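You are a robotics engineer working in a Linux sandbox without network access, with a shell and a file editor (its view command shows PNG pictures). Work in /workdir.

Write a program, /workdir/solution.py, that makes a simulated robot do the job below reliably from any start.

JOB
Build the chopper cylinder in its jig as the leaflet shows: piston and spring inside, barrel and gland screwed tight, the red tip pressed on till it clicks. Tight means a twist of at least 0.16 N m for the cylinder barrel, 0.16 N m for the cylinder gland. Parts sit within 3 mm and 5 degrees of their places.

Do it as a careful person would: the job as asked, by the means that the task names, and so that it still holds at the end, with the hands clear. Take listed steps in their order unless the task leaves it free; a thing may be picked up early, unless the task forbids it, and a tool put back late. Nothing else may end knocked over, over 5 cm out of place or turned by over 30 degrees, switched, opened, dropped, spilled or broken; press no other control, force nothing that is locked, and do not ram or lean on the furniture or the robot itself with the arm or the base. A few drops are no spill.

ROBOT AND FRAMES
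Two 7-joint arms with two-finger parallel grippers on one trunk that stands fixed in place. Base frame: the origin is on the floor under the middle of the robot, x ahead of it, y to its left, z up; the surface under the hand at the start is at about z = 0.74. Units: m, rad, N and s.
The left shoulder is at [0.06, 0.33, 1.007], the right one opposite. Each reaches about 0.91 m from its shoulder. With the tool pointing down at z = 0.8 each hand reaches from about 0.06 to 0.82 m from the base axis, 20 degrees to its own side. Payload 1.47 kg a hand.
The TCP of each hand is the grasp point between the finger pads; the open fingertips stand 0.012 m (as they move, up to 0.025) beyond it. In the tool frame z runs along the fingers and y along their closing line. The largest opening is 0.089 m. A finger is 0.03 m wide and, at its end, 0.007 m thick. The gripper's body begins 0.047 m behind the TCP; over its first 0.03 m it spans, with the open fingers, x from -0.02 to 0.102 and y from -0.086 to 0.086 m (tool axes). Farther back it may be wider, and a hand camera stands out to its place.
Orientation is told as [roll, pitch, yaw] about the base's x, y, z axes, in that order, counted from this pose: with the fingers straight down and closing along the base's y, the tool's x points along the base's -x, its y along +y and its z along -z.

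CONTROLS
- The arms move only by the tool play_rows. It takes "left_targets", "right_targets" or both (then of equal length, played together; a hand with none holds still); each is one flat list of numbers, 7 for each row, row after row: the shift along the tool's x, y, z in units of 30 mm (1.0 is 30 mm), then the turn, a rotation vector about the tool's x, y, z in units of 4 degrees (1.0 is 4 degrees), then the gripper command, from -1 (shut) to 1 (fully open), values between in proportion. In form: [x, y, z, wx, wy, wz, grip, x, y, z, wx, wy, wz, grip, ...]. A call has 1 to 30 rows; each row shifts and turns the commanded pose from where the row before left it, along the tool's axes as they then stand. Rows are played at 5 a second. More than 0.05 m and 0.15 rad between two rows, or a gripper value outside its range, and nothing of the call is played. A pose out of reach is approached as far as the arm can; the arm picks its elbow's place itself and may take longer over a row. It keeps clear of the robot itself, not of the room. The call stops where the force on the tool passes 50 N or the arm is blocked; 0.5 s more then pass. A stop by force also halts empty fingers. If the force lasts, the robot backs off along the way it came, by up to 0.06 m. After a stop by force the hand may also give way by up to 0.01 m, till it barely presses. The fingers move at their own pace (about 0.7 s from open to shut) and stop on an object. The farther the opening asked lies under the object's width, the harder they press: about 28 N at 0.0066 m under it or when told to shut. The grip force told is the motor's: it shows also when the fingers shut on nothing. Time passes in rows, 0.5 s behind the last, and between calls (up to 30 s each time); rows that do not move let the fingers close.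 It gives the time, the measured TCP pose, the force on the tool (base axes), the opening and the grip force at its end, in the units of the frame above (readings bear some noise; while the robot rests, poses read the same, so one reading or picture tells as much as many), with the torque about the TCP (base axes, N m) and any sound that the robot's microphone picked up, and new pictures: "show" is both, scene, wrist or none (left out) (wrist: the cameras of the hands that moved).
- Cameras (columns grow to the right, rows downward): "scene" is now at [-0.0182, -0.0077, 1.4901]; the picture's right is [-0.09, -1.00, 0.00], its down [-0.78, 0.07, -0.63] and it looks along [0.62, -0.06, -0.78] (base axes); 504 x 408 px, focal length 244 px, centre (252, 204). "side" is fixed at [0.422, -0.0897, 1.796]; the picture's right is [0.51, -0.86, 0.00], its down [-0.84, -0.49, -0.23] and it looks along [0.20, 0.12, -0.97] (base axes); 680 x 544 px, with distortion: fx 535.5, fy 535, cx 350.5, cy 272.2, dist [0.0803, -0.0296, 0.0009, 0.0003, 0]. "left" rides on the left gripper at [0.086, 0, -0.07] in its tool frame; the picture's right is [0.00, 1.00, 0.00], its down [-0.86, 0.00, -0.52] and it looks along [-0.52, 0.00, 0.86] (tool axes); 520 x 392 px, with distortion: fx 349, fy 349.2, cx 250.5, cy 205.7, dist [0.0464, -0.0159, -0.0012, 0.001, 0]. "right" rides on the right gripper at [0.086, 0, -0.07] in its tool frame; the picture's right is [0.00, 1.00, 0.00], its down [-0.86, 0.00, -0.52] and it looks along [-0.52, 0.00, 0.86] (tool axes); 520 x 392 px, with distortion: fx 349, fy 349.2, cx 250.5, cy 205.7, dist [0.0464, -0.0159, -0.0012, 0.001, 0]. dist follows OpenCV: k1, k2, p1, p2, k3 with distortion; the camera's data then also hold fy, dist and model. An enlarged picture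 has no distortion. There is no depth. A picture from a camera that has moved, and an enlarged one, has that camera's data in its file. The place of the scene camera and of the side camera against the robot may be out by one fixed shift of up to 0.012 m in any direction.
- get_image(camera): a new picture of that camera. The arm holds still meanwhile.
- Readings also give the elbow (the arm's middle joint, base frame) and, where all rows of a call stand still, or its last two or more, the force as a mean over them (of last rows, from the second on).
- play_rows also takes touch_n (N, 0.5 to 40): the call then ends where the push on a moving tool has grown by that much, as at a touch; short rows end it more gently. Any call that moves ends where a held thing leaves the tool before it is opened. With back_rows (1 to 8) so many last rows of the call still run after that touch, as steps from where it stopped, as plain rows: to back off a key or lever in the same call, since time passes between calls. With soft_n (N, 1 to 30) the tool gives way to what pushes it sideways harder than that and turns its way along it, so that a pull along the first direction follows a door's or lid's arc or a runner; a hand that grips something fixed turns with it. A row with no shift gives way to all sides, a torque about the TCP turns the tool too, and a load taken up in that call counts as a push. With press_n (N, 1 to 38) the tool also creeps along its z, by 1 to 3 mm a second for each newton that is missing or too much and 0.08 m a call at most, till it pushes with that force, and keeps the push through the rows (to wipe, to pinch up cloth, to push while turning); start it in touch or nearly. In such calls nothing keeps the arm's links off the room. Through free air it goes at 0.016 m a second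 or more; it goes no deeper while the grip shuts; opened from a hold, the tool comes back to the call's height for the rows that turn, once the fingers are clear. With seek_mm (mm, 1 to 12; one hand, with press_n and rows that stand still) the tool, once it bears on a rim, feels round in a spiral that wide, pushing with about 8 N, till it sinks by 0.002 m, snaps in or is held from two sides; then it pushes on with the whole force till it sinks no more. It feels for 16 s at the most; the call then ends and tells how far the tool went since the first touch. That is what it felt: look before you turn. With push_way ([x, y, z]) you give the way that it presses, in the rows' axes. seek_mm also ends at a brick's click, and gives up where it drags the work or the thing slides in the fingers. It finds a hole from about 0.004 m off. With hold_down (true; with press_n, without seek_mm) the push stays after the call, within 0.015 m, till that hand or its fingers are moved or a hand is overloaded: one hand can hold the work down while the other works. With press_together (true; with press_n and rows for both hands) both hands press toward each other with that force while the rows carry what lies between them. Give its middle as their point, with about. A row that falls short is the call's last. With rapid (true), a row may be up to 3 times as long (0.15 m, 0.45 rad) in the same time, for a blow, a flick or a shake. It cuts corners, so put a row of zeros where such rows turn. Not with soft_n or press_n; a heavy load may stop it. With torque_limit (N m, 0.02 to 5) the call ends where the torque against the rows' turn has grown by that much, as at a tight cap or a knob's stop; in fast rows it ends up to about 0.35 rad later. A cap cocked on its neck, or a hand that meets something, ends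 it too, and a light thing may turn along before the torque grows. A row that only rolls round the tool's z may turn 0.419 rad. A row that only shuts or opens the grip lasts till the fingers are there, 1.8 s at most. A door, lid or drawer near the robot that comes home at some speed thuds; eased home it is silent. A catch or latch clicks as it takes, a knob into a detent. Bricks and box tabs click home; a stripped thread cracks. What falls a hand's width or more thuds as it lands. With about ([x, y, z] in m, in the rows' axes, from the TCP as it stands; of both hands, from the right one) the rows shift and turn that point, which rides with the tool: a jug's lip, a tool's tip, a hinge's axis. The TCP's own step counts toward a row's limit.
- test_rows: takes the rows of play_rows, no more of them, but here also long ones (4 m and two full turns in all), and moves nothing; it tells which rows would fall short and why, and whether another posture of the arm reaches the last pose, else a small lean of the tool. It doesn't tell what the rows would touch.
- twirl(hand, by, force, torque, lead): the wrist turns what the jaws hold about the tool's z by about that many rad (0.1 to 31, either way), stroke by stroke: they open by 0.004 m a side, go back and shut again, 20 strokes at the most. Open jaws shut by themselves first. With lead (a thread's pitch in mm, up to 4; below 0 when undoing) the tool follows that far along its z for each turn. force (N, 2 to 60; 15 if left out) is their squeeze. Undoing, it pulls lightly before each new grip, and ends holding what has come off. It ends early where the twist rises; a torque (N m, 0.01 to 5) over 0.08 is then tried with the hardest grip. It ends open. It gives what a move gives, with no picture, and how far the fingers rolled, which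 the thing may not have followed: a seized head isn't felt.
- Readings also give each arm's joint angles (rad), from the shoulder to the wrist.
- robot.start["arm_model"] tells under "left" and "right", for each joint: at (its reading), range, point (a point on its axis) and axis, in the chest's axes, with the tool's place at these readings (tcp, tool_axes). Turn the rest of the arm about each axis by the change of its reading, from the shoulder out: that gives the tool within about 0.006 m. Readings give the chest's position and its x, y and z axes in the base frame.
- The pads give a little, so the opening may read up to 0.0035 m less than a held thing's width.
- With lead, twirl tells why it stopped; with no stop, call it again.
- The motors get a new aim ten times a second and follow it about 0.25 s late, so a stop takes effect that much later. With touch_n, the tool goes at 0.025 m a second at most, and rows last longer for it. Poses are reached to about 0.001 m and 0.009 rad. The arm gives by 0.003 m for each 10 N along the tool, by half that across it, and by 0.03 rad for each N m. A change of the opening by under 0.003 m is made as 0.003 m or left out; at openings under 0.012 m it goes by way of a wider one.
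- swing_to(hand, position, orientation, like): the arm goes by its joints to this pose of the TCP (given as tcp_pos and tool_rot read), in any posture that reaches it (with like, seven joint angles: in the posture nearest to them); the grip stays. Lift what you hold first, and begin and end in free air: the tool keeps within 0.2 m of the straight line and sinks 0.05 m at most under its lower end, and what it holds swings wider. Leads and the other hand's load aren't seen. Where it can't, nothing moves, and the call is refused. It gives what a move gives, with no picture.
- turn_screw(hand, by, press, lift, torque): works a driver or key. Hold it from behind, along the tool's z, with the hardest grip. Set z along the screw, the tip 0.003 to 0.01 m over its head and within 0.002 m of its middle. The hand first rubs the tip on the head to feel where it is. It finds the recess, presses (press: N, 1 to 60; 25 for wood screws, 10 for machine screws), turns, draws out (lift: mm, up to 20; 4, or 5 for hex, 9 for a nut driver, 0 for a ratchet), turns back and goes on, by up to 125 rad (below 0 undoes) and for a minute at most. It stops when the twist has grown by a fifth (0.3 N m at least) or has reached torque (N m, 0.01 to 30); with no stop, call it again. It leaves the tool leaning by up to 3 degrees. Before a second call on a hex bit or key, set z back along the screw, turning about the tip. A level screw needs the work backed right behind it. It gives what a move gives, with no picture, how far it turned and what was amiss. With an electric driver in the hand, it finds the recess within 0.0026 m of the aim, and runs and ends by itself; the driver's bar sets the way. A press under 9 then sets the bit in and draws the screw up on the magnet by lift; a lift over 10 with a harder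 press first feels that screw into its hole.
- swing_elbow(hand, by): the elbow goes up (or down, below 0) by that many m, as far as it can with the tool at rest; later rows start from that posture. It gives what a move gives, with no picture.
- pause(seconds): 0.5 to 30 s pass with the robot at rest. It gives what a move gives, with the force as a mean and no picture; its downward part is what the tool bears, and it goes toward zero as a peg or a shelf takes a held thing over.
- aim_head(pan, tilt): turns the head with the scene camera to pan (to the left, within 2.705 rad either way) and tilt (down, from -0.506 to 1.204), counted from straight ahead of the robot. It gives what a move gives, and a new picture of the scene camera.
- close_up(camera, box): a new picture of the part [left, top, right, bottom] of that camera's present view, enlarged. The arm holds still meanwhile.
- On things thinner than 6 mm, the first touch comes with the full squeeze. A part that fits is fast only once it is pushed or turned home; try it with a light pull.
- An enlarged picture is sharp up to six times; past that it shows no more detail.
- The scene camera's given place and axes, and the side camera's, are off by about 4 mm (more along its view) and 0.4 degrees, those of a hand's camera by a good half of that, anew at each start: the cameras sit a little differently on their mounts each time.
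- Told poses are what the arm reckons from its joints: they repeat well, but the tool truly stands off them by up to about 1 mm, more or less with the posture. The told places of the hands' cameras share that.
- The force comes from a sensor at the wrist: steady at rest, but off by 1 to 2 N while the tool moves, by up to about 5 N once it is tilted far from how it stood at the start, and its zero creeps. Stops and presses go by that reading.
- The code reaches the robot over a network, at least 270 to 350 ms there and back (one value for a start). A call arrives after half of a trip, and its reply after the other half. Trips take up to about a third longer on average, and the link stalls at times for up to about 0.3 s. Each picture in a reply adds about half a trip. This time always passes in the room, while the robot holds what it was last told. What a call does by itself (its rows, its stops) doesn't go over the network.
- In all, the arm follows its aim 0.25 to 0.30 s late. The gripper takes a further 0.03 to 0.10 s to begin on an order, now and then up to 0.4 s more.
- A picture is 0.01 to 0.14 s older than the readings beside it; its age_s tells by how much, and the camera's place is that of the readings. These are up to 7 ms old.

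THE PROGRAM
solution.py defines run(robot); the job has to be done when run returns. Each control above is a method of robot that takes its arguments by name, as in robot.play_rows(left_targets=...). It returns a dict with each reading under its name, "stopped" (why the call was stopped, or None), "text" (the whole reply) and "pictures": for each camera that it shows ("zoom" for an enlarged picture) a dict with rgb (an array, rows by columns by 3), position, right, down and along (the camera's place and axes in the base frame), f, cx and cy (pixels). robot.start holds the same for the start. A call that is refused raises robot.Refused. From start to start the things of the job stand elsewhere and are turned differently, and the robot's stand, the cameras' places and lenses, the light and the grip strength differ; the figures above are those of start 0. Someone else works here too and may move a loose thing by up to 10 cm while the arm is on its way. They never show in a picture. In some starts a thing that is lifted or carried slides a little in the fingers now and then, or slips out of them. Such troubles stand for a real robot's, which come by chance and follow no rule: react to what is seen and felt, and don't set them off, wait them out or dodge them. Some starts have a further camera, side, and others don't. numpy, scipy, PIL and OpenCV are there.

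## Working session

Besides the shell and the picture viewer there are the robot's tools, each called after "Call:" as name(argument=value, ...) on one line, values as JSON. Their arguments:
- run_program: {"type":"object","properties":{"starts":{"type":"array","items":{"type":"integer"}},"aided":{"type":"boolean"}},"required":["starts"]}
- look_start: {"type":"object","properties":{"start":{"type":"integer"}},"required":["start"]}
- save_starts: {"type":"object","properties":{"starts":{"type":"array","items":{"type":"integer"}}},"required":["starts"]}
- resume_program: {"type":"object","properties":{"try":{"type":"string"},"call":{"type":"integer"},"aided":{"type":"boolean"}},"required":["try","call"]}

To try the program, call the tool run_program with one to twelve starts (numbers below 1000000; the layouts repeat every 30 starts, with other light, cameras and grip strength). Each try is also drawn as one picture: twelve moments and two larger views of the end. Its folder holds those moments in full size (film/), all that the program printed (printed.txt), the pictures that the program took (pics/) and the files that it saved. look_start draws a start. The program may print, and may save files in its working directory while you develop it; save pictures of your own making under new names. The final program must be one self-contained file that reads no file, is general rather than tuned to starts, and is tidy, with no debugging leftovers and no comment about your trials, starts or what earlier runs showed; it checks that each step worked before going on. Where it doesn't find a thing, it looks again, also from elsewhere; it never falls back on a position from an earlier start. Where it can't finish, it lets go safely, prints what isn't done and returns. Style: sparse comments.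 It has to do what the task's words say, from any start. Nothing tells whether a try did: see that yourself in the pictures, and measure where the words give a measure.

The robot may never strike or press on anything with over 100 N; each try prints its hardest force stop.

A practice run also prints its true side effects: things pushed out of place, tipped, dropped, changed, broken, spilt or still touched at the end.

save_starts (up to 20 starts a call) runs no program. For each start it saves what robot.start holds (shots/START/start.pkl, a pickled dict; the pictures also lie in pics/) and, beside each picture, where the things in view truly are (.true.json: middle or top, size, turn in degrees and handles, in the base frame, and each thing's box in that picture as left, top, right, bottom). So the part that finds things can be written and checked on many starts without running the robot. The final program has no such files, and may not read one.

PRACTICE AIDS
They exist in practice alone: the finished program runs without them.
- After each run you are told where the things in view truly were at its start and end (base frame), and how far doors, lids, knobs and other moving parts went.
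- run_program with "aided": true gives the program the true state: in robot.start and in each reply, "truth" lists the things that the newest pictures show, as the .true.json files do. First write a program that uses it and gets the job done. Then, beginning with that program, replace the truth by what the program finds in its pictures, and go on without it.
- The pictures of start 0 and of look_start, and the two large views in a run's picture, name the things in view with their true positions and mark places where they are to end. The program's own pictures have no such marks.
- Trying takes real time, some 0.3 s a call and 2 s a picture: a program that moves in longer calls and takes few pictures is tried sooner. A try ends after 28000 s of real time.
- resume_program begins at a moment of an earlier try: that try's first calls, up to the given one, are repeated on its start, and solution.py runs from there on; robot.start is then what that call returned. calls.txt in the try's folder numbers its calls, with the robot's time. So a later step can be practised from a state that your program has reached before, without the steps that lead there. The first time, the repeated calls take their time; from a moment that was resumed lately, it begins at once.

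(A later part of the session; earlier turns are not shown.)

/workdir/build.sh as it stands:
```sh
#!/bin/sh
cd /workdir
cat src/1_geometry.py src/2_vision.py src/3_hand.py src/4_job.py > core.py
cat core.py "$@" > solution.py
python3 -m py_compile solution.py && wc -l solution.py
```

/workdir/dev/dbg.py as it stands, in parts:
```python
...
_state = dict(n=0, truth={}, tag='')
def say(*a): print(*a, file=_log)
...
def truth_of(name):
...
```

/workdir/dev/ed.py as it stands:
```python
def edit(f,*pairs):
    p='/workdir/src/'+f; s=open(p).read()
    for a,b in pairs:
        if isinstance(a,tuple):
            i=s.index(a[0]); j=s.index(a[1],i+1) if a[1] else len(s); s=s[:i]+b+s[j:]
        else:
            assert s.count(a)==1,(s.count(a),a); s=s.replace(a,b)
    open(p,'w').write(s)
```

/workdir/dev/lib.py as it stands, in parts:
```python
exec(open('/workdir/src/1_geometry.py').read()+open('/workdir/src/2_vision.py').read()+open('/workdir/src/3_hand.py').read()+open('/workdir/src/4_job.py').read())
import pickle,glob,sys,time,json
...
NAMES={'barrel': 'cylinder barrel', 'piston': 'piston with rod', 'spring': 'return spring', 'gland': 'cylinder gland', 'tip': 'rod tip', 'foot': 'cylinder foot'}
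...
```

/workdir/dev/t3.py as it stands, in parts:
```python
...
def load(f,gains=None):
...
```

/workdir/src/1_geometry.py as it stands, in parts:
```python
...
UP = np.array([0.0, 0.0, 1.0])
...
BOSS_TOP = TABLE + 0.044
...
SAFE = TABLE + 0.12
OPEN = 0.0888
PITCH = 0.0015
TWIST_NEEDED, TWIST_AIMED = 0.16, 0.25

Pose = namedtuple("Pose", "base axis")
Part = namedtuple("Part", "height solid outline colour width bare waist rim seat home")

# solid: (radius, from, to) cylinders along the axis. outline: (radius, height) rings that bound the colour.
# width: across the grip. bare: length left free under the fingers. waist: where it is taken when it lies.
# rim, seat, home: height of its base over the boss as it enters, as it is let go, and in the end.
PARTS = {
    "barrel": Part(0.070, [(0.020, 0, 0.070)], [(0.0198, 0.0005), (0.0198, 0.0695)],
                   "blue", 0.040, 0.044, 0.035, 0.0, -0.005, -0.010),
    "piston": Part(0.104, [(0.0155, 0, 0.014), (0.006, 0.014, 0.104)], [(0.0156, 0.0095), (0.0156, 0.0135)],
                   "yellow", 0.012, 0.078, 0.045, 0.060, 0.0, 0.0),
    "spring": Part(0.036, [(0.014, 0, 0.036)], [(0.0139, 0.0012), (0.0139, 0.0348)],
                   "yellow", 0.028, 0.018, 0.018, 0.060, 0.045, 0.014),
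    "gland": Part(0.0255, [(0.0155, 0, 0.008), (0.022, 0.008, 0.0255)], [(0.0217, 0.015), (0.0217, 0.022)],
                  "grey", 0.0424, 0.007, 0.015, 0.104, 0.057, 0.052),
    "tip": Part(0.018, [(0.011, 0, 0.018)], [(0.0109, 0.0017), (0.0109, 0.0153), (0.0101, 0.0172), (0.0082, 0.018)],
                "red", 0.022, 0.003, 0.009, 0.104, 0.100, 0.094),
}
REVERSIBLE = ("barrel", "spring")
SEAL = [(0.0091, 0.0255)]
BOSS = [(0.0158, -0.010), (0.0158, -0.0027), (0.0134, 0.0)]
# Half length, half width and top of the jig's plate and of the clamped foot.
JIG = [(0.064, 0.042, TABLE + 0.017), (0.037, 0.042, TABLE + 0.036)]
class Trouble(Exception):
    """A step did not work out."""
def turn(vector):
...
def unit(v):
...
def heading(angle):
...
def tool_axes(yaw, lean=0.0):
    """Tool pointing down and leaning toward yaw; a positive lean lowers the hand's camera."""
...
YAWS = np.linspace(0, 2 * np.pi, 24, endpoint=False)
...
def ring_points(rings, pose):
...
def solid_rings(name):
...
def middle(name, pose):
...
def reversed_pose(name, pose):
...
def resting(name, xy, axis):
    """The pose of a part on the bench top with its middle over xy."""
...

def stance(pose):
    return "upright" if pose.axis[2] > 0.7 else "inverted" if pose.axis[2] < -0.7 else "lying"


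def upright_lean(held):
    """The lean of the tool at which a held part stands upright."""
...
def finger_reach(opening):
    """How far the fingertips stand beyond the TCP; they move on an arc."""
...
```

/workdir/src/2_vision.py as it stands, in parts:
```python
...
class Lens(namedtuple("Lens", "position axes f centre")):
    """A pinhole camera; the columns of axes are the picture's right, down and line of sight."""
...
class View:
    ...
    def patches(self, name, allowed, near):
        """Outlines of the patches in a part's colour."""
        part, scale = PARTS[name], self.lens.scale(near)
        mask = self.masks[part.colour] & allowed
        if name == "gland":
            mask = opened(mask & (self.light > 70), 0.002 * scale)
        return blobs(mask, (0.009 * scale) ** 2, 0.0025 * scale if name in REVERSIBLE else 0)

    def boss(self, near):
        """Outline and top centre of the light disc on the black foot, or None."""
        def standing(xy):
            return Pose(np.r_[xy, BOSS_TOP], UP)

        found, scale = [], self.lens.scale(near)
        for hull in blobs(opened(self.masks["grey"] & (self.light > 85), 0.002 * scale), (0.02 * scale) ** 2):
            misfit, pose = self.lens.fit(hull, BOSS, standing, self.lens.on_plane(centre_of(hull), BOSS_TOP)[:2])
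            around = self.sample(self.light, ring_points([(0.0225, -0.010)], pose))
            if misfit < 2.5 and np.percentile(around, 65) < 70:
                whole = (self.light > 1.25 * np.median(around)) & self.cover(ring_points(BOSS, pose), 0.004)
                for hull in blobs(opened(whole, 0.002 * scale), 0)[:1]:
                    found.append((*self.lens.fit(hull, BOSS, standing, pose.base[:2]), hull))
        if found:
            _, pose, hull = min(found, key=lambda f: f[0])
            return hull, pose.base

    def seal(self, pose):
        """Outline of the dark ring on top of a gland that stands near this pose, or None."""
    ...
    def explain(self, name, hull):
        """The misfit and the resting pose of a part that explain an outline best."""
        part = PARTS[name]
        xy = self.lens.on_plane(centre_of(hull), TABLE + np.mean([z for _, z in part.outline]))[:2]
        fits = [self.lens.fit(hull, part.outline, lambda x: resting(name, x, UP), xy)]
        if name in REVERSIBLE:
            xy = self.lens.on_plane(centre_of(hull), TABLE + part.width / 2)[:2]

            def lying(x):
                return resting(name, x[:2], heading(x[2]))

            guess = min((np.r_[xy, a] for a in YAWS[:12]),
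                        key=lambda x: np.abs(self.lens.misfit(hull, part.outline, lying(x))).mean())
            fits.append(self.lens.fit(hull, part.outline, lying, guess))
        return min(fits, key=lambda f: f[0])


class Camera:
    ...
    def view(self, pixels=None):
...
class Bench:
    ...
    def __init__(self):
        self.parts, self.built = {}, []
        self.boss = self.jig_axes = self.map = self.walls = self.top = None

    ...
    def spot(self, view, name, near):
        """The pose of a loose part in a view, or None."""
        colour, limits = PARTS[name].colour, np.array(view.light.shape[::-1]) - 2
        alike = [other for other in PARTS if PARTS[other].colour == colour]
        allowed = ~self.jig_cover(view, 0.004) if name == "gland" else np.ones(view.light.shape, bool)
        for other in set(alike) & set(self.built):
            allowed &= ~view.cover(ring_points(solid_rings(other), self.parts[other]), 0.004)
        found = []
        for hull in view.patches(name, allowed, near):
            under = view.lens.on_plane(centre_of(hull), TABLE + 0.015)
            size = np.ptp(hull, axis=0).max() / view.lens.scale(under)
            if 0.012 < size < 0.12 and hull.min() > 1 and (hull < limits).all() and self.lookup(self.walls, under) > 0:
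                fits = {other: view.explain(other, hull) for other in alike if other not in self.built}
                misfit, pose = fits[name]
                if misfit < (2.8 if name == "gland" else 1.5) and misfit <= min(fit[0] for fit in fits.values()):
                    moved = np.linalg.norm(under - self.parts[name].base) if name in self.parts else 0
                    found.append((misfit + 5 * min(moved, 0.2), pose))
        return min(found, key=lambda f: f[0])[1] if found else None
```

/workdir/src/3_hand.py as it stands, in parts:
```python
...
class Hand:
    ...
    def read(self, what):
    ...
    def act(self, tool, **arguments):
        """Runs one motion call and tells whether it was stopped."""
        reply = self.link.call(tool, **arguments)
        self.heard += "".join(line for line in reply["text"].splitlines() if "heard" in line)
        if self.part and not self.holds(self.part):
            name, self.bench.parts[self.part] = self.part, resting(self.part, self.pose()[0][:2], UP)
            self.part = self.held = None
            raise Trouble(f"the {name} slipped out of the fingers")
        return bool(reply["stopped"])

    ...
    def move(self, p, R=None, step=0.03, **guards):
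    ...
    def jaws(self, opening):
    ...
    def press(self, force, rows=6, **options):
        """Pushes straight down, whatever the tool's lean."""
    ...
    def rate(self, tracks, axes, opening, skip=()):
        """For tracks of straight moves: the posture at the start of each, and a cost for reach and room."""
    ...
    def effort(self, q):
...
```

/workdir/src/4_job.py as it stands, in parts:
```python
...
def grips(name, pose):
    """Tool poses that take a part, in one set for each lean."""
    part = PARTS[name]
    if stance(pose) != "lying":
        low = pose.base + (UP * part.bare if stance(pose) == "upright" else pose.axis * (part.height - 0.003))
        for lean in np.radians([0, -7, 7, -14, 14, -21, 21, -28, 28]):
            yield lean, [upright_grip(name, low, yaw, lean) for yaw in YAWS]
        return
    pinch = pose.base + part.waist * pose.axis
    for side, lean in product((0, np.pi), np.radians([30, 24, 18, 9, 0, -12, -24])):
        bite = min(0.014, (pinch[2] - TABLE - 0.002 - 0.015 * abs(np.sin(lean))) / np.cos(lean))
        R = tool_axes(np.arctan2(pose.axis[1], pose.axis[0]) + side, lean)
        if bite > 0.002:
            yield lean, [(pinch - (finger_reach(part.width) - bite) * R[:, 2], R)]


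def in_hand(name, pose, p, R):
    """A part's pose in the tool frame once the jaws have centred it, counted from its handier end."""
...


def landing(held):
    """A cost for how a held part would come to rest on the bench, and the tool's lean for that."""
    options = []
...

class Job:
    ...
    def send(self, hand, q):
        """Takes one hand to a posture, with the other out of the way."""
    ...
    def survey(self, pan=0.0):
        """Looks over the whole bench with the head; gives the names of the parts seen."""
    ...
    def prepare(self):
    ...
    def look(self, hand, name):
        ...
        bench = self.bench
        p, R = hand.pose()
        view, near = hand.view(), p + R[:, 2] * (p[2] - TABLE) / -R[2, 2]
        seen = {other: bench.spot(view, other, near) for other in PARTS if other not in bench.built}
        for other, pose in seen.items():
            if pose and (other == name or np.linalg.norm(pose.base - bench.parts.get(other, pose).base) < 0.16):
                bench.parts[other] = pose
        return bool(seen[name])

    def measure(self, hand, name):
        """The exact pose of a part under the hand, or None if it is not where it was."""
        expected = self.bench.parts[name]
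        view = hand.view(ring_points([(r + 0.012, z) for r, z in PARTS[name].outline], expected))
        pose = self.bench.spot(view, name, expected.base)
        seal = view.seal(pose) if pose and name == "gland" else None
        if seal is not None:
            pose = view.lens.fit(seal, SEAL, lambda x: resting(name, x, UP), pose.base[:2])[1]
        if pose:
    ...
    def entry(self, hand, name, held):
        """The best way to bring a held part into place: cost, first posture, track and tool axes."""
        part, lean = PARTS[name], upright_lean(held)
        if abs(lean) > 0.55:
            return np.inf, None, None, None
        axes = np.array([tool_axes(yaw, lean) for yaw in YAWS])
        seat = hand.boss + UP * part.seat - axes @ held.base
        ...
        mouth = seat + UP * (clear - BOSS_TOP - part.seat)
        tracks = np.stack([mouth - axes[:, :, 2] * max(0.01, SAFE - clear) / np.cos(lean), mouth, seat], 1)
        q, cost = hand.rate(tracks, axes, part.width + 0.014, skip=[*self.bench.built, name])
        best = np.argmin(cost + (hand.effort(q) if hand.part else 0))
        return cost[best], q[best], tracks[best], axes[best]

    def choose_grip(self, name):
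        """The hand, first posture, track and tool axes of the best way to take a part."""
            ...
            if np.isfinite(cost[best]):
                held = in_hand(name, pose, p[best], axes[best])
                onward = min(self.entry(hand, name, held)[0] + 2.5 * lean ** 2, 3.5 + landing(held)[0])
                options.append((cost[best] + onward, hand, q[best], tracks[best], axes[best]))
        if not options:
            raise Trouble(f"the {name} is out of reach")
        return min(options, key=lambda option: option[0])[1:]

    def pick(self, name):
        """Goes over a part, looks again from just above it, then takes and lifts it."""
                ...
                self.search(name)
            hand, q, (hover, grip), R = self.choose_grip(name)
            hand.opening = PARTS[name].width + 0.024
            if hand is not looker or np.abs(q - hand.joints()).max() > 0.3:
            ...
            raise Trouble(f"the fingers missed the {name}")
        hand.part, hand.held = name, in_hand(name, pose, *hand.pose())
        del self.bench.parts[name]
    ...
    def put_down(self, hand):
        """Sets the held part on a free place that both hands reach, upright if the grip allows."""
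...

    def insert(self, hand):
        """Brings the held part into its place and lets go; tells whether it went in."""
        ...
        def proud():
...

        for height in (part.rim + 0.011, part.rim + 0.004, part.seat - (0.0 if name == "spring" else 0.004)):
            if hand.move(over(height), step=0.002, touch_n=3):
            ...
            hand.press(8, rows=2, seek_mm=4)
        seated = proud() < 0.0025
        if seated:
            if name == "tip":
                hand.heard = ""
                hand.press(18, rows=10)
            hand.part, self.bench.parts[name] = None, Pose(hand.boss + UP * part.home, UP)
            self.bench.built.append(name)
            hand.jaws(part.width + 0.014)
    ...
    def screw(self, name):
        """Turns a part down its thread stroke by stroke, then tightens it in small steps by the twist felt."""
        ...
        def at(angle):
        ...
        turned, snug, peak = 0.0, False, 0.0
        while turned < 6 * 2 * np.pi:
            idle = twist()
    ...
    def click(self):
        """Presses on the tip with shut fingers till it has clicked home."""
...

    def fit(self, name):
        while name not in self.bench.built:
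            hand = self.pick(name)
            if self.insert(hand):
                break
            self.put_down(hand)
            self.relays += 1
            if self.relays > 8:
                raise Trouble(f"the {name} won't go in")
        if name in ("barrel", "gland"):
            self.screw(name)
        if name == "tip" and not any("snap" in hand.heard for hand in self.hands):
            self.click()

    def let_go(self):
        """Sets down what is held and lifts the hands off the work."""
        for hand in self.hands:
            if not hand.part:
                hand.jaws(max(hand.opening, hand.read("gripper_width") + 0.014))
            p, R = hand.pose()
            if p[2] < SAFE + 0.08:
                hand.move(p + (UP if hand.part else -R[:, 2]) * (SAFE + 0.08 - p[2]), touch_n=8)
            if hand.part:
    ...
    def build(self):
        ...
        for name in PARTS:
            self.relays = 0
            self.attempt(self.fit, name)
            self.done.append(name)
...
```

View /workdir/m.png

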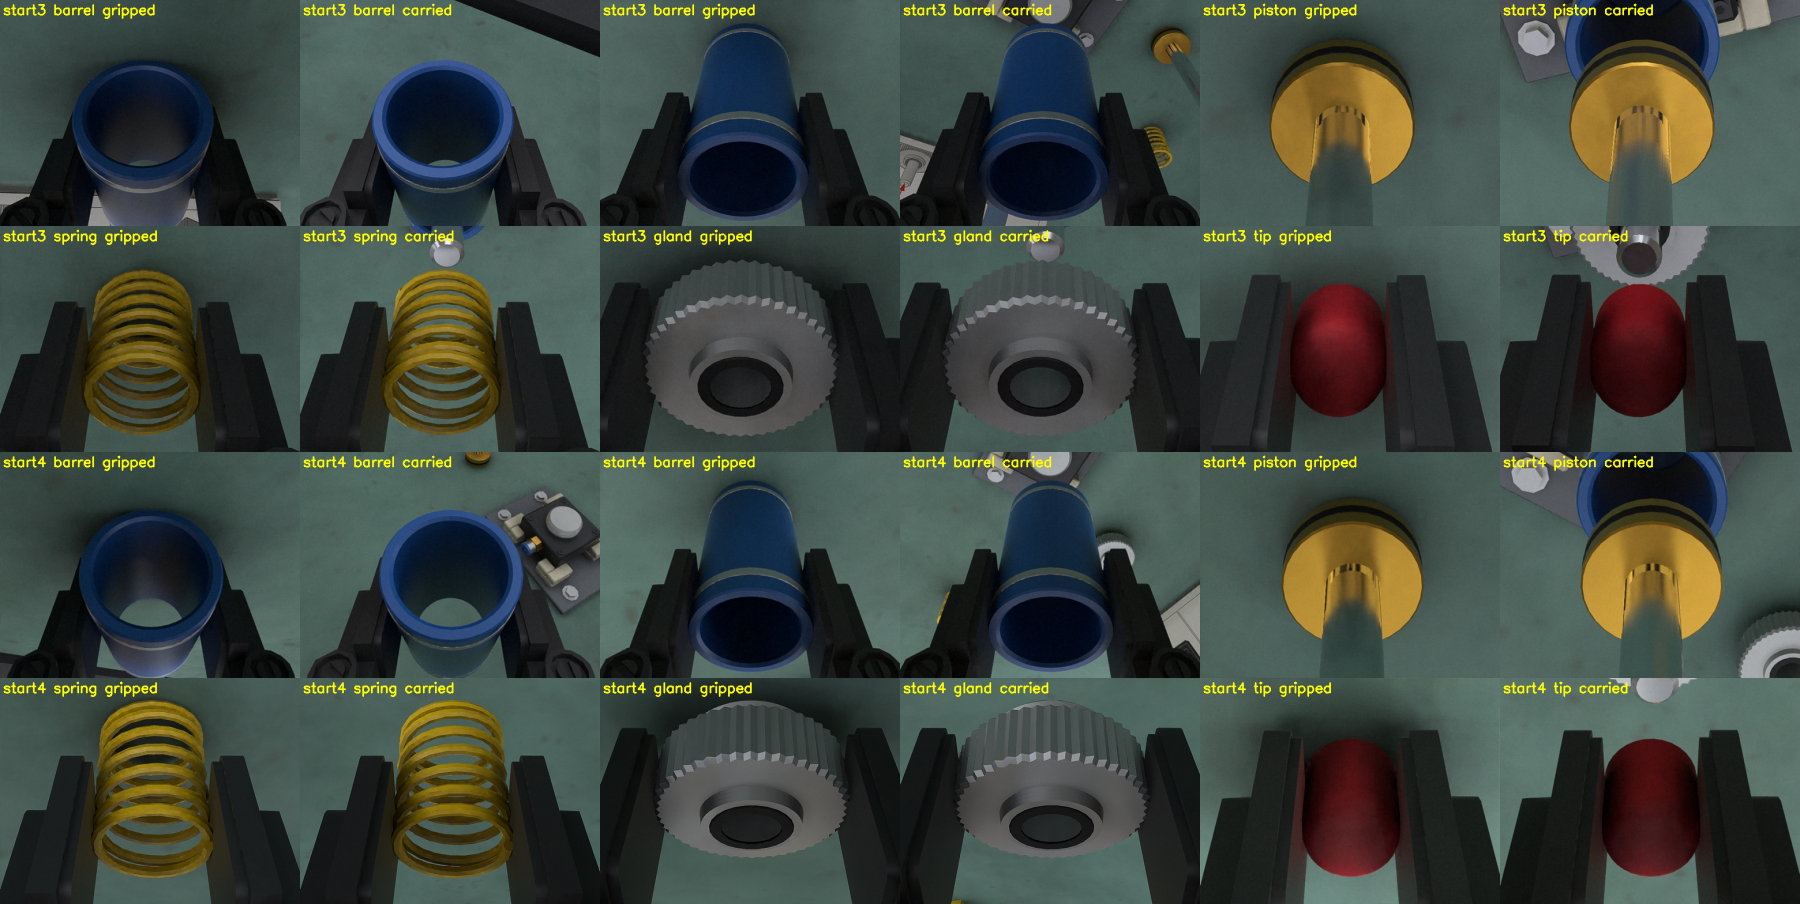

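```bash
cd /workdir; for s in 5 8 21; do echo == $s; grep -B9 -A3 -m1 'slipped' runs/015_start$s/log.txt | cut -c1-330; done; grep -h -i 'grip' runs/015_start5/printed.txt | head; tail -5 runs/015_start5/calls.txt | cut -c1-200; ls runs/015_start5
```

```text
== 5
      [115] 262.4 play_ l n=3 {'touch_n': 5} p=[0.523, -0.0623, 0.8775] F=[0.3, 0.1, 0.3] Tz=-0.02 w=0.036 
> measure left piston
      [116] picture left measure left piston
< measure left piston (0.0s) True true [0.521, -0.061, 0.792] tilt 0 yaw 32.0 err_mm [ 1.1 -0.8  0. ] axis [0. 0. 1.]
      [117] 265.2 play_ l n=2 {'touch_n': 5} p=[0.5223, -0.0621, 0.8433] F=[0.2, -0.1, 0.4] Tz=-0.02 w=0.036 
      [118] 266.7 play_ l n=1  p=[0.5222, -0.0621, 0.8431] F=[0.3, 0.0, 0.4] Tz=-0.02 w=0.0119 
      [119] picture left inhand left piston gripped
  inhand gripped piston true [0.521, -0.061, 0.792] tilt 0 yaw 32.0 err_mm [ 1.  -0.8  0. ] axis [-0. -0.  1.]
      [120] 268.8 play_ l n=4  p=[0.5222, -0.0619, 0.9493] F=[0.4, -0.3, -0.1] Tz=-0.02 w=0.0 stopped in row 4 (left hand): the held thing left the tool; the commanded pose is now the measured one
! pick: the piston slipped out of the fingers
> let_go 
      [121] 270.1 play_ l n=1  p=[0.5222, -0.0623, 0.9489] F=[0.3, 0.0, 0.3] Tz=-0.02 w=0.0139 
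      [122] 271.2 play_ r n=1  p=[0.2482, -0.549, 0.9979] F=[-0.3, -0.1, 0.1] Tz=-0.01 w=0.0887 
== 8
      [133] 305.3 play_ r n=3 {'touch_n': 5} p=[0.7498, -0.1907, 0.8801] F=[-0.2, -0.5, 0.7] Tz=0.0 w=0.0356 
> measure right piston
      [134] picture right measure right piston
< measure right piston (0.0s) True true [0.756, -0.189, 0.792] tilt 0 yaw -66.0 err_mm [-0.6 -1.1  0. ] axis [0. 0. 1.]
      [135] 308.2 play_ r n=2 {'touch_n': 5} p=[0.7538, -0.1906, 0.8433] F=[0.1, -0.8, 0.4] Tz=0.01 w=0.0356 
      [136] 309.8 play_ r n=1  p=[0.7539, -0.1907, 0.8435] F=[0.1, -0.7, 0.6] Tz=0.0 w=0.012 
      [137] picture right inhand right piston gripped
  inhand gripped piston true [0.756, -0.19, 0.792] tilt 1 yaw -66.0 err_mm [-0.6  0.1  0. ] axis [ 0.   -0.01  1.  ]
      [138] 312.6 play_ r n=5  p=[0.7396, -0.1932, 0.9653] F=[0.1, -0.6, 0.4] Tz=0.01 w=0.0 heard: thud | stopped in row 5 (right hand): the held thing left the tool; the commanded pose is now the measured one
! pick: the piston slipped out of the fingers
> let_go 
      [139] 313.5 play_ l n=1  p=[0.2481, 0.5484, 0.9975] F=[0.2, -0.3, 0.2] Tz=0.01 w=0.0676 stopped in row 1 (right hand): the held thing left the tool; the commanded pose is now the measured one
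      [140] 314.8 play_ r n=1  p=[0.7396, -0.1933, 0.9652] F=[0.0, -0.7, 0.4] Tz=0.01 w=0.014 
== 21
      [42] picture right inhand right barrel gripped
  inhand gripped barrel true [0.577, 0.164, 0.76] tilt 90 yaw -88.0 err_mm [-1.8 -0.1  0. ] axis [-1.   -0.07  0.  ]
      [43] 80.0 play_ r n=5  p=[0.5168, 0.1601, 0.8891] F=[0.2, 0.2, -0.4] Tz=-0.02 w=0.0396 
      [44] picture right inhand right barrel lifted
  inhand lifted barrel true [0.523, 0.161, 0.88] tilt 90 yaw -91.0 err_mm [-2.  -0.6 -0.7] axis [-1.   -0.06 -0.  ]
> insert right
< insert right (0.0s) False
> put_down right
      [45] 82.7 swing r n=0  p=[0.4587, 0.0294, 0.8531] F=[1.2, -1.4, -0.6] Tz=0.02 w=0.0 stopped (right hand): the held thing left the tool; the commanded pose is now the measured one
! put_down: the barrel slipped out of the fingers
> let_go 
      [46] 83.9 play_ l n=1  p=[0.2488, 0.5479, 0.9978] F=[0.2, 0.0, 0.1] Tz=0.0 w=0.0889 
      [47] 85.1 play_ r n=1  p=[0.459, 0.0292, 0.8535] F=[0.1, 0.1, 0.2] Tz=0.0 w=0.014 
240 538.3 s play_rows
241 541.2 s play_rows
242 543.4 s play_rows
243 545.5 s play_rows
244 547.9 s swing_to
calls.txt
film
film.png
log.txt
pics
printed.txt
rec.pkl
solution.py
start.pkl
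```

```bash
cd /workdir; cp -r src dev/src_v1; cat > /tmp/e.py <<'E'
exec(open('dev/ed.py').read())
edit('1_geometry.py',
('Part = namedtuple("Part", "height solid outline colour width bare waist rim seat home")',
 'Part = namedtuple("Part", "height solid outline colour width bare sunk waist rim seat home")'),
(('# solid: (radius','SEAL = '),
'''# solid: (radius, from, to) cylinders along the axis. outline: (radius, height) rings that bound the colour.
# width: across the grip. bare, sunk: length left free under the fingers, as a rule and at the least.
# waist: where it is taken when it lies.
# rim, seat, home: height of its base over the boss as it enters, as it is let go, and in the end.
PARTS = {
    "barrel": Part(0.070, [(0.020, 0, 0.070)], [(0.0198, 0.0005), (0.0198, 0.0695)],
                   "blue", 0.040, 0.044, 0.006, 0.035, 0.0, -0.005, -0.010),
    "piston": Part(0.104, [(0.0155, 0, 0.014), (0.006, 0.014, 0.104)], [(0.0156, 0.0095), (0.0156, 0.0135)],
                   "yellow", 0.012, 0.078, 0.066, 0.045, 0.060, 0.0, 0.0),
    "spring": Part(0.036, [(0.014, 0, 0.036)], [(0.0139, 0.0012), (0.0139, 0.0348)],
                   "yellow", 0.028, 0.018, 0.016, 0.018, 0.060, 0.045, 0.014),
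    "gland": Part(0.0255, [(0.0155, 0, 0.008), (0.022, 0.008, 0.0255)], [(0.0217, 0.015), (0.0217, 0.022)],
                  "grey", 0.0424, 0.007, 0.004, 0.015, 0.104, 0.057, 0.052),
    "tip": Part(0.018, [(0.011, 0, 0.018)], [(0.0109, 0.0017), (0.0109, 0.0153), (0.0101, 0.0172), (0.0082, 0.018)],
                "red", 0.022, 0.003, -0.012, 0.009, 0.104, 0.100, 0.094),
}
SYMMETRIC = ("barrel", "spring")
THREADED = ("barrel", "gland")
'''),
('''def stance(pose):''','''def lying(name, xy, direction):
    """The pose of a part on its side; the piston's rod slopes down to the bench."""
    return resting(name, xy, unit(heading(direction) - UP * (0.105 if name == "piston" else 0.0)))


def stance(pose):'''),
)
edit('2_vision.py',
('0.0025 * scale if name in REVERSIBLE else 0','0.0025 * scale if name in SYMMETRIC else 0'),
('''        if name in REVERSIBLE:
            xy =''','''        if name in SYMMETRIC:
            xy ='''),
('''            def lying(x):
                return resting(name, x[:2], heading(x[2]))
''','''            def fallen(x):
                return lying(name, x[:2], x[2])
'''),
('part.outline, lying(x))).mean())','part.outline, fallen(x))).mean())'),
('part.outline, lying, guess))','part.outline, fallen, guess))'),
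('''        self.parts, self.built = {}, []
''','''        self.parts, self.built, self.either_way = {}, [], set(SYMMETRIC)
'''),
('''        return min(found, key=lambda f: f[0])[1] if found else None
''','''        if found:
            pose = min(found, key=lambda f: f[0])[1]
            turned = name in SYMMETRIC and pose.axis @ self.parts.get(name, pose).axis < -0.1
            return reversed_pose(name, pose) if turned else pose
'''),
)
edit('3_hand.py',
('''            self.part = self.held = None
            raise''','''            self.part = self.held = None
            self.jaws(PARTS[name].width + 0.014)
            raise'''),
)
edit('4_job.py',
(('def in_hand(','def landing'),'''def in_hand(name, pose, p, R, either_way=False):
    """A part's pose in the tool frame once the jaws have centred it, counted from its handier end if either will do."""
    held = Pose((pose.base - p) @ R * [1, 0, 1], unit(pose.axis @ R * [1, 0, 1]))
    return min(held, reversed_pose(name, held), key=lambda h: abs(upright_lean(h) + 0.4)) if either_way else held


'''),
('''        if abs(lean) > 0.55:
            return np.inf, None, None, None
''','''        corners = np.array([(x, 0, finger_reach(part.width)) for x in (-0.015, 0.015)])
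        if abs(lean) > 1.6 or ((corners - held.base) @ held.axis).min() < part.sunk:
            return np.inf, None, None, None
'''),
('mouth - axes[:, :, 2] * max(0.01, SAFE - clear) / np.cos(lean), mouth','mouth + UP * max(0.01, SAFE - clear), mouth'),
('''        best = np.argmin(cost + (hand.effort(q) if hand.part else 0))
        return cost[best], q''','''        best = np.argmin(cost + (hand.effort(q) if hand.part else 0))
        return cost[best] + max(0, abs(lean) - 1.0), q'''),
('held = in_hand(name, pose, p[best], axes[best])','held = in_hand(name, pose, p[best], axes[best], name in self.bench.either_way)'),
('in_hand(name, pose, *hand.pose())','in_hand(name, pose, *hand.pose(), name in self.bench.either_way)'),
)
E
python3 /tmp/e.py; cd dev; cat > y5.py <<'E'
exec(open('lib.py').read())
exec(open('fake.py').read()) if False else None
E
ls; sed -n 1,60p t5.py
```

```text
dbg.py
e1.py
e2.py
e3.py
e4.py
e5.py
e6.py
e7.py
ed.py
inhand_log.py
k.py
lib.py
src_v1
sumlog.py
survey_only.py
t1.py
t2.py
t3.py
t4.py
t5.py
v.py
x0.py
y1.py
y2.py
y3.py
y4.py
y5.py
exec(open('lib.py').read())
def calib(sights,boss,ws,wp):
    def residual(x):
        pose = Pose(np.r_[boss[:2] + x[:2], BOSS_TOP], UP)
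        misfits = np.array([lens.corrected(x[2:]).misfit(hull, BOSS, pose) for lens, hull in sights])
        return np.r_[misfits.ravel()/wp, misfits.mean(1)/ws, x[2:] / [.002,.002,.004,.004,.004,.004]]
    x = least_squares(residual, np.zeros(8), x_scale=0.002).x
    return boss[:2]+x[:2],x[2:]
RR={d:recs(d) for d in runs('014')}
S={}
for d,R in RR.items():
    for side in('left','right'):
        S[d,side]=[]
        for r in R:
            if r['tag']=='calibrate '+side and not r['wide']:
                v=view(r,False); h,b=v.boss(v.lens.on_plane(np.array([260.,196]),BOSS_TOP)); S[d,side].append((v.lens,h,b))
for ws,wp in((9,1.5),(.1,1.5),(.1,3)):
  E=[]
  for d,R in RR.items():
    for side in('left','right'):
        b,e=calib([s[:2] for s in S[d,side]],S[d,side][-1][2],ws,wp); true=np.round((b-[.03,0])/.05)*.05+[.03,0]; off=b-true
        out=[]
        for r in R:
            if r['tag'].startswith('look '+side) and not r['wide']:
                n=r['tag'].split()[-1]; v=View(r['rgb'],r['lens'].corrected(e),r['gains']); c=np.array(r['T'][n]['centre'])
                h=v.patches(n,True,c)[0]; m,p=v.explain(n,h)
                if n=='gland': m,p=v.lens.fit(v.seal(p),SEAL,lambda x:resting(n,x,UP),p.base[:2])
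                err=(middle(n,p)-c)[:2]*1000; E.append(err); out.append(f'{n[:3]} {m:.2f} {err.round(1)}')
        if wp==1.5 and ws<1: print(d[-6:],side,(off*1000).round(1),(e*1000).round(1),*out)
  print(ws,wp,np.mean(E,0),np.sqrt(np.mean(np.square(E),0)))
```

```bash
cd /workdir; rm -f dev/y5.py; diff -rq src dev/src_v1; grep -n "REVERSIBLE" src/*; grep -n "either_way" src/*
```

```text
Files src/1_geometry.py and dev/src_v1/1_geometry.py differ
Files src/2_vision.py and dev/src_v1/2_vision.py differ
Files src/3_hand.py and dev/src_v1/3_hand.py differ
Files src/4_job.py and dev/src_v1/4_job.py differ
src/2_vision.py:190:        self.parts, self.built, self.either_way = {}, [], set(SYMMETRIC)
src/4_job.py:24:def in_hand(name, pose, p, R, either_way=False):
src/4_job.py:27:    return min(held, reversed_pose(name, held), key=lambda h: abs(upright_lean(h) + 0.4)) if either_way else held
src/4_job.py:183:                held = in_hand(name, pose, p[best], axes[best], name in self.bench.either_way)
src/4_job.py:219:        hand.part, hand.held = name, in_hand(name, pose, *hand.pose(), name in self.bench.either_way)
```

```bash
cd /workdir; cat > /tmp/e.py <<'E'
exec(open('dev/ed.py').read())
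import re
edit('1_geometry.py',('OPEN = 0.0888\n','OPEN = 0.0888\nPLAY = 0.016\n'))
for f in ('3_hand.py','4_job.py'):
    s=open('src/'+f).read(); s=re.sub(r'width \+ 0\.0[12]4','width + PLAY',s); open('src/'+f,'w').write(s)
edit('4_job.py',
('''    pinch = pose.base + part.waist * pose.axis
    for side, lean in product((0, np.pi), np.radians([30, 24, 18, 9, 0, -12, -24])):
''','''    pinch = pose.base + part.waist * pose.axis
    for side, lean in product((0, np.pi), np.radians([45, 37, 30, 24, 18, 9, 0, -12, -24])):
'''),
('''        if not options:
            raise Trouble(f"the {name} is out of reach")
        return min(options, key=lambda option: option[0])[1:]
''','''        return min(options, key=lambda option: option[0])[1:] if options else None

    def make_room(self, name):
        """Moves the nearest loose part away from one that the fingers can't get at."""
        parts = self.bench.parts
        apart = {other: np.linalg.norm(middle(other, pose) - middle(name, parts[name]))
                 for other, pose in parts.items() if other != name and other not in self.bench.built}
        for other in sorted(apart, key=apart.get):
            if apart[other] < 0.13 and self.choose_grip(other):
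                return self.put_down(self.pick(other))
        del parts[name]
        raise Trouble(f"the {name} is out of reach")
'''),
('''            hand, q, (hover, grip), R = self.choose_grip(name)
''','''            choice = self.choose_grip(name)
            if not choice:
                self.make_room(name)
                continue
            hand, q, (hover, grip), R = choice
'''),
('part.seat - (0.0 if name == "spring" else 0.004)','part.seat - (0.0 if name == "spring" else 0.008)'),
('''        seated = proud() < 0.0025
        if seated:
            if name == "tip":
                hand.heard = ""
                hand.press(18, rows=10)
''','''        seated = proud() < 0.0025
        if name == "barrel" and proud() < -0.003:
            # The barrel's ends look alike, but only one takes the foot's thread; the other slips over it.
            seated = False
            self.turn_over(hand)
        if seated:
'''),
('''    def insert(self, hand):''','''    def turn_over(self, hand):
        """Notes that the held part is the wrong way up."""
        hand.held = reversed_pose(hand.part, hand.held)
        self.bench.either_way.discard(hand.part)

    def insert(self, hand):'''),
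('while turned < 6 * 2 * np.pi:','while turned < 5 * 2 * np.pi:'),
('''        p, R = hand.pose()
        hand.move(p - 0.07 * R[:, 2])
        if peak <= 1.25 * TWIST_NEEDED:
            raise Trouble(f"the {name} does not come tight")
''','''        p, R = hand.pose()
        if peak < 0.06:
            self.take_off(hand, name)
            raise Trouble(f"the {name} does not take the thread")
        hand.move(p - 0.07 * R[:, 2])
        if peak <= 1.25 * TWIST_NEEDED:
            raise Trouble(f"the {name} does not come tight")

    def take_off(self, hand, name):
        """Lifts off a part that spins freely between the fingers, to try its other end."""
        hand.jaws(0)
        self.bench.built.remove(name)
        hand.part, hand.held = name, in_hand(name, self.bench.parts.pop(name), *hand.pose())
        self.turn_over(hand)
        hand.move(hand.pose()[0] + UP * 0.085, step=0.01)
'''),
(('    def fit(self, name):','    def let_go'),'''    def fit(self, name):
        """Builds one part in; it is set down and taken afresh till the grip suits."""
        for _ in range(6):
            if name not in self.bench.built:
                hand = self.pick(name)
                if not self.insert(hand):
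                    self.put_down(hand)
        if name not in self.bench.built:
            raise Trouble(f"the {name} won't go in")
        if name in THREADED:
            self.screw(name)
        if name == "tip":
            self.click()

'''),
('''            self.relays = 0
''',''),
)
edit('4_job.py',('''            if not hand.part:
                hand.jaws(max(hand.opening, hand.read("gripper_width") + 0.014))
            p, R = hand.pose()
            if p[2] < SAFE + 0.08:
''','''            p, R = hand.pose()
            if p[2] < SAFE + 0.08:
                if not hand.part:
                    hand.jaws(max(hand.opening, hand.read("gripper_width") + PLAY / 2))
'''))
E
python3 /tmp/e.py; cd dev; cat > plan.py <<'E'
exec(open('lib.py').read())
class Fake:
    class Refused(Exception): pass
    def __init__(s,n): s.start=pickle.load(open(f'/workdir/shots/{n}/start.pkl','rb'))
def layout(n):
    T={}
    for f in glob.glob(f'/workdir/shots/{n}/pics/*.true.json'):
        for t in json.load(open(f))['things']: T[t['name']]=t
    return T
def job_for(n):
    J=Job(Fake(n)); T=layout(n); b=J.bench
    if 'cylinder foot' not in T or any(NAMES[k] not in T for k in PARTS): return None
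    b.boss=np.r_[np.array(T['cylinder foot']['centre'][:2])+[.0065,0],BOSS_TOP]; b.jig_axes=turn(UP*np.pi/2)
    b.map=Lens(np.array([0,0,1.5]),np.array([[0.0,-1,0],[-1,0,0],[0,0,-1]]),608,np.array([448,880.])); b.walls=np.ones((704,896)); b.top=b.walls
    for k in PARTS:
        t=T[NAMES[k]]; b.parts[k]=resting(k,t['centre'][:2],UP if t['tilt']==0 else heading(np.radians(t['yaw'])))
    for h in J.hands:
        h.boss=b.boss; J.link.readings[h.side+'_joint angles']=np.r_[h.PARKED,0]
    return J
def lean(R): return np.degrees(np.arctan2(-R[2, 0], -R[2, 2])).round()
def yaw(R): return np.degrees(np.arctan2(R[1, 1], R[0, 1]) - np.pi / 2).round() % 360
if __name__=='__main__':
  for n in range(30):
    J=job_for(n)
    if not J: continue
    t=time.time(); c=J.choose_grip('barrel')
    if not c: print(n,'NONE'); continue
    h,q,(hov,p),R=c; held=in_hand('barrel',J.bench.parts['barrel'],p,R,True); e=J.entry(h,'barrel',held)
    print(n,h.side,'pick',yaw(R),lean(R),'entry',round(e[0],2),(yaw(e[3]),lean(e[3]),e[1]) if e[3] is not None else '',round(time.time()-t,1))
E
python3 plan.py
```

```text
0 right pick 1.0 18.0 entry 0.33 (np.float64(210.0), np.float64(-72.0), array([ 0.66,  0.7 , -0.03,  2.09,  0.13, -0.91, -0.03])) 1.2
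1 left pick 308.0 18.0 entry 0.44 (np.float64(150.0), np.float64(-72.0), array([ 0.23,  0.59,  0.04,  2.35, -0.28, -1.05,  0.03])) 0.6
4 left pick 227.0 18.0 entry 0.33 (np.float64(150.0), np.float64(-72.0), array([ 0.38,  0.61,  0.02,  2.29, -0.13, -1.02,  0.02])) 1.0
5 left pick 126.0 18.0 entry 0.34 (np.float64(165.0), np.float64(-72.0), array([ 0.46,  0.66, -0.04,  2.18,  0.19, -0.96, -0.03])) 0.8
6 left pick 188.0 24.0 entry 0.48 (np.float64(240.0), np.float64(-66.0), array([ 1.03,  0.93, -0.35,  1.21, -0.82,  1.46,  2.1 ])) 0.6
7 left pick 59.0 18.0 entry 0.34 (np.float64(165.0), np.float64(-72.0), array([ 0.46,  0.66, -0.04,  2.18,  0.19, -0.96, -0.03])) 1.0
8 left pick 218.0 18.0 entry 0.32 (np.float64(150.0), np.float64(-72.0), array([ 0.53,  0.65, -0.  ,  2.2 ,  0.  , -0.97, -0.  ])) 0.9
9 left pick 246.0 9.0 entry 0.82 (np.float64(240.0), np.float64(-81.0), array([ 1.1 ,  1.09, -0.43,  1.13, -0.92,  1.58,  2.14])) 0.7
10 left pick 201.0 18.0 entry 0.33 (np.float64(150.0), np.float64(-72.0), array([ 0.38,  0.61,  0.02,  2.29, -0.13, -1.02,  0.02])) 1.1
11 right pick 117.0 18.0 entry 0.34 (np.float64(210.0), np.float64(-72.0), array([ 0.38,  0.61,  0.02,  2.29, -0.13, -1.02,  0.02])) 0.8
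12 right pick 72.0 37.0 entry 0.13 (np.float64(210.0), np.float64(-53.0), array([ 1.09,  0.69, -0.42,  1.81,  0.13, -0.21,  0.23])) 0.3
13 right pick 219.0 -24.0 entry 0.73 (np.float64(90.0), np.float64(66.0), array([-0.08,  0.66,  0.39,  1.69,  1.19,  0.97,  0.97])) 0.4
14 left pick 149.0 -24.0 entry 0.55 (np.float64(45.0), np.float64(66.0), array([ 1.12,  0.85, -0.39,  1.38, -0.93,  1.24, -1.06])) 0.5
15 left pick 215.0 18.0 entry 0.62 (np.float64(240.0), np.float64(-72.0), array([ 1.06,  0.99, -0.38,  1.18, -0.87,  1.51,  2.12])) 0.8
16 left pick 222.0 18.0 entry 0.52 (np.float64(165.0), np.float64(-72.0), array([ 0.36,  0.56, -0.01,  2.42,  0.09, -1.1 , -0.01])) 0.8
17 right pick 283.0 18.0 entry 0.34 (np.float64(210.0), np.float64(-72.0), array([ 0.38,  0.61,  0.02,  2.29, -0.13, -1.02,  0.02])) 1.3
18 right pick 172.0 -24.0 entry 0.47 (np.float64(120.0), np.float64(66.0), array([-0.07,  1.08,  0.35,  0.95,  0.74,  1.65,  1.08])) 0.5
19 right pick 52.0 18.0 entry 0.33 (np.float64(210.0), np.float64(-72.0), array([ 0.66,  0.7 , -0.03,  2.09,  0.13, -0.91, -0.03])) 0.6
20 right pick 204.0 -24.0 entry 0.51 (np.float64(105.0), np.float64(66.0), array([-0.05,  1.06,  0.41,  1.03,  0.82,  1.32,  1.19])) 0.4
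21 left pick 184.0 18.0 entry 0.32 (np.float64(150.0), np.float64(-72.0), array([ 0.51,  0.87,  0.  ,  1.72, -0.02, -0.71,  0.01])) 1.0
22 left pick 232.0 18.0 entry 0.32 (np.float64(150.0), np.float64(-72.0), array([ 0.53,  0.65, -0.  ,  2.2 ,  0.  , -0.97, -0.  ])) 0.8
23 right pick 329.0 18.0 entry 0.38 (np.float64(210.0), np.float64(-72.0), array([ 0.9 ,  0.84, -0.11,  1.8 ,  0.39, -0.75, -0.11])) 0.6
24 left pick 293.0 24.0 entry 0.23 (np.float64(150.0), np.float64(-66.0), array([ 0.68,  0.62, -0.05,  2.12,  0.14, -0.75, -0.03])) 0.4
25 right pick 132.0 18.0 entry 0.34 (np.float64(210.0), np.float64(-72.0), array([ 0.38,  0.61,  0.02,  2.29, -0.13, -1.02,  0.02])) 0.9
26 left pick 347.0 18.0 entry 0.32 (np.float64(150.0), np.float64(-72.0), array([ 0.58,  0.78, -0.01,  1.92,  0.06, -0.82, -0.02])) 1.1
27 left pick 250.0 24.0 entry 0.43 (np.float64(60.0), np.float64(-66.0), array([-0.14,  1.07,  0.33,  0.95,  0.72,  1.71, -2.1 ])) 1.1
28 right pick 152.0 -24.0 entry 0.5 (np.float64(105.0), np.float64(66.0), array([-0.12,  1.03,  0.39,  1.07,  0.82,  1.39,  1.14])) 0.4
29 left pick 97.0 18.0 entry 0.43 (np.float64(150.0), np.float64(-72.0), array([ 0.23,  0.59,  0.05,  2.35, -0.28, -1.05,  0.03])) 0.9
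```

```bash
cd /workdir; cat > /tmp/e.py <<'E'
exec(open('dev/ed.py').read())
edit('4_job.py',('if abs(lean) > 1.6 or','if not -1.3 < lean < 0.55 or'),('cost[best] + max(0, abs(lean) - 1.0), q','cost[best] + 2 * max(0, -lean - 1.1), q'))
E
python3 /tmp/e.py; cat > dev/fallen.py <<'E'
_grips, _landing = grips, landing
def views(job, name, tag):
    pose = job.bench.parts[name]; c = middle(name, pose)
    hand = job.hands[0 if c[1] > 0 else 1]; used = []
    yaws, leans = np.array(list(product(YAWS, (0.0, -0.3, 0.3, 0.45)))).T
    axes = np.array([tool_axes(*a) for a in zip(yaws, leans)])
    for d in (0.13, 0.06, 0.06, 0.06, 0.13):
        q, cost = hand.rate((c - d * axes[:, :, 2])[:, None], axes, hand.opening)
        cost += sum(0.8 * (1 + np.cos(yaws - a)) ** 2 for a in used) + np.random.rand(len(cost)) * 0.4
        b = np.argmin(cost)
        if np.isinf(cost[b]): continue
        used.append(yaws[b]); job.send(hand, q[b])
        _state['tag'] = f'fallen {name} {tag} {pose.axis.round(2).tolist()}'
        if d > 0.1: hand.view()
        hand.view(ring_points([(r + 0.015, z) for r, z in solid_rings(name)], pose))
        t = truth_of(name); say('truth', t)
        if t: job.bench.parts[name] = pose = pose._replace(base=pose.base + (t['centre'] - middle(name, pose)) * [1, 1, 0])
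def survey_keep(job):
    keep = dict(job.bench.parts); job.survey(); job.bench.parts = keep
def run(robot):
    global grips, landing
    job = Job(robot); job.prepare()
    for name in ('piston', 'gland', 'tip'):
        try:
            grips = lambda n, p: [g for g in _grips(n, p) if g[0] > 0.36]
            hand = job.pick(name)
            landing = lambda held: (0, max(-1.2, upright_lean(held) - np.pi / 2))
            job.put_down(hand); landing = _landing
            views(job, name, 'lying')
        except Trouble as e:
            say('!!', e); job.let_go()
    survey_keep(job)
    job.look = lambda hand, name: True
    job.measure = lambda hand, name: job.bench.parts[name]
    for name in ('gland', 'tip', 'piston'):
        try:
            pose = job.bench.parts[name]
            away = 1 if name == 'piston' else -1
            grips = lambda n, p: [g for g in _grips(n, p) if 0.3 < g[0] < 0.55 and away * g[1][0][1][:, 2] @ p.axis < 0]
            hand = job.pick(name)
            landing = lambda held: (0, max(-1.2, upright_lean(held if away > 0 else reversed_pose(name, held))))
            job.put_down(hand); landing = _landing
            views(job, name, 'inverted' if away < 0 else 'upright')
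        except Trouble as e:
            say('!!', e); job.let_go()
    survey_keep(job)
E
./build.sh dev/dbg.py dev/fallen.py
```

```text
1251 solution.py
```

Call:
run_program(starts=[0,4,11], aided=true)

```text
start 0: the program ran to its end; ended at 434 s after 214 calls; force stops 0; side effects: none; picture: runs/016_start0/film.png
truly, at the start (base frame, m): piston with rod middle [0.643, 0.183, 0.792], turned 67.0 degrees; return spring middle [0.579, -0.18, 0.758], turned 35.0 degrees; cylinder barrel middle [0.494, 0.024, 0.76], turned -179.0 degrees; cylinder gland middle [0.667, -0.228, 0.753], turned -167.0 degrees; rod tip middle [0.572, -0.119, 0.749], turned 23.0 degrees; cylinder foot middle [0.624, 0.05, 0.768], turned -90.0 degrees
truly, at the end (base frame, m):

start 4: the program ran to its end; ended at 445 s after 218 calls; force stops 0; side effects: none; picture: runs/016_start4/film.png
truly, at the start (base frame, m): piston with rod middle [0.631, 0.191, 0.792], turned 42.0 degrees; return spring middle [0.633, -0.162, 0.758], turned -132.0 degrees; cylinder barrel middle [0.426, 0.122, 0.76], turned 47.0 degrees; cylinder gland middle [0.737, -0.018, 0.753], turned -67.0 degrees; rod tip middle [0.525, -0.155, 0.749], turned -3.0 degrees; cylinder foot middle [0.624, 0.05, 0.768], turned -90.0 degrees
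truly, at the end (base frame, m): piston with rod middle [0.481, -0.001, 0.792], turned 39.0 degrees; return spring middle [0.633, -0.162, 0.758], turned -132.0 degrees; cylinder barrel middle [0.426, 0.122, 0.76], turned 47.0 degrees; cylinder gland middle [0.393, -0.067, 0.753], turned 167.0 degrees; rod tip middle [0.522, -0.119, 0.751], turned -60.0 degrees

start 11: the program ran to its end; ended at 453 s after 211 calls; force stops 0; side effects: none; picture: runs/016_start11/film.png
truly, at the start (base frame, m): piston with rod middle [0.772, 0.14, 0.792], turned 135.0 degrees; return spring middle [0.64, -0.295, 0.758], turned -98.0 degrees; cylinder barrel middle [0.669, -0.162, 0.76], turned 117.0 degrees; cylinder gland middle [0.501, -0.212, 0.753], turned -18.0 degrees; rod tip middle [0.581, -0.153, 0.749], turned 81.0 degrees; cylinder foot middle [0.623, -0.05, 0.768], turned -90.0 degrees
truly, at the end (base frame, m): piston with rod middle [0.481, -0.04, 0.792], turned 57.0 degrees; return spring middle [0.64, -0.295, 0.758], turned -98.0 degrees; cylinder barrel middle [0.669, -0.162, 0.76], turned 117.0 degrees; cylinder gland middle [0.4, 0.041, 0.753], turned -106.0 degrees; rod tip middle [0.56, 0.12, 0.749], turned -139.0 degrees
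```

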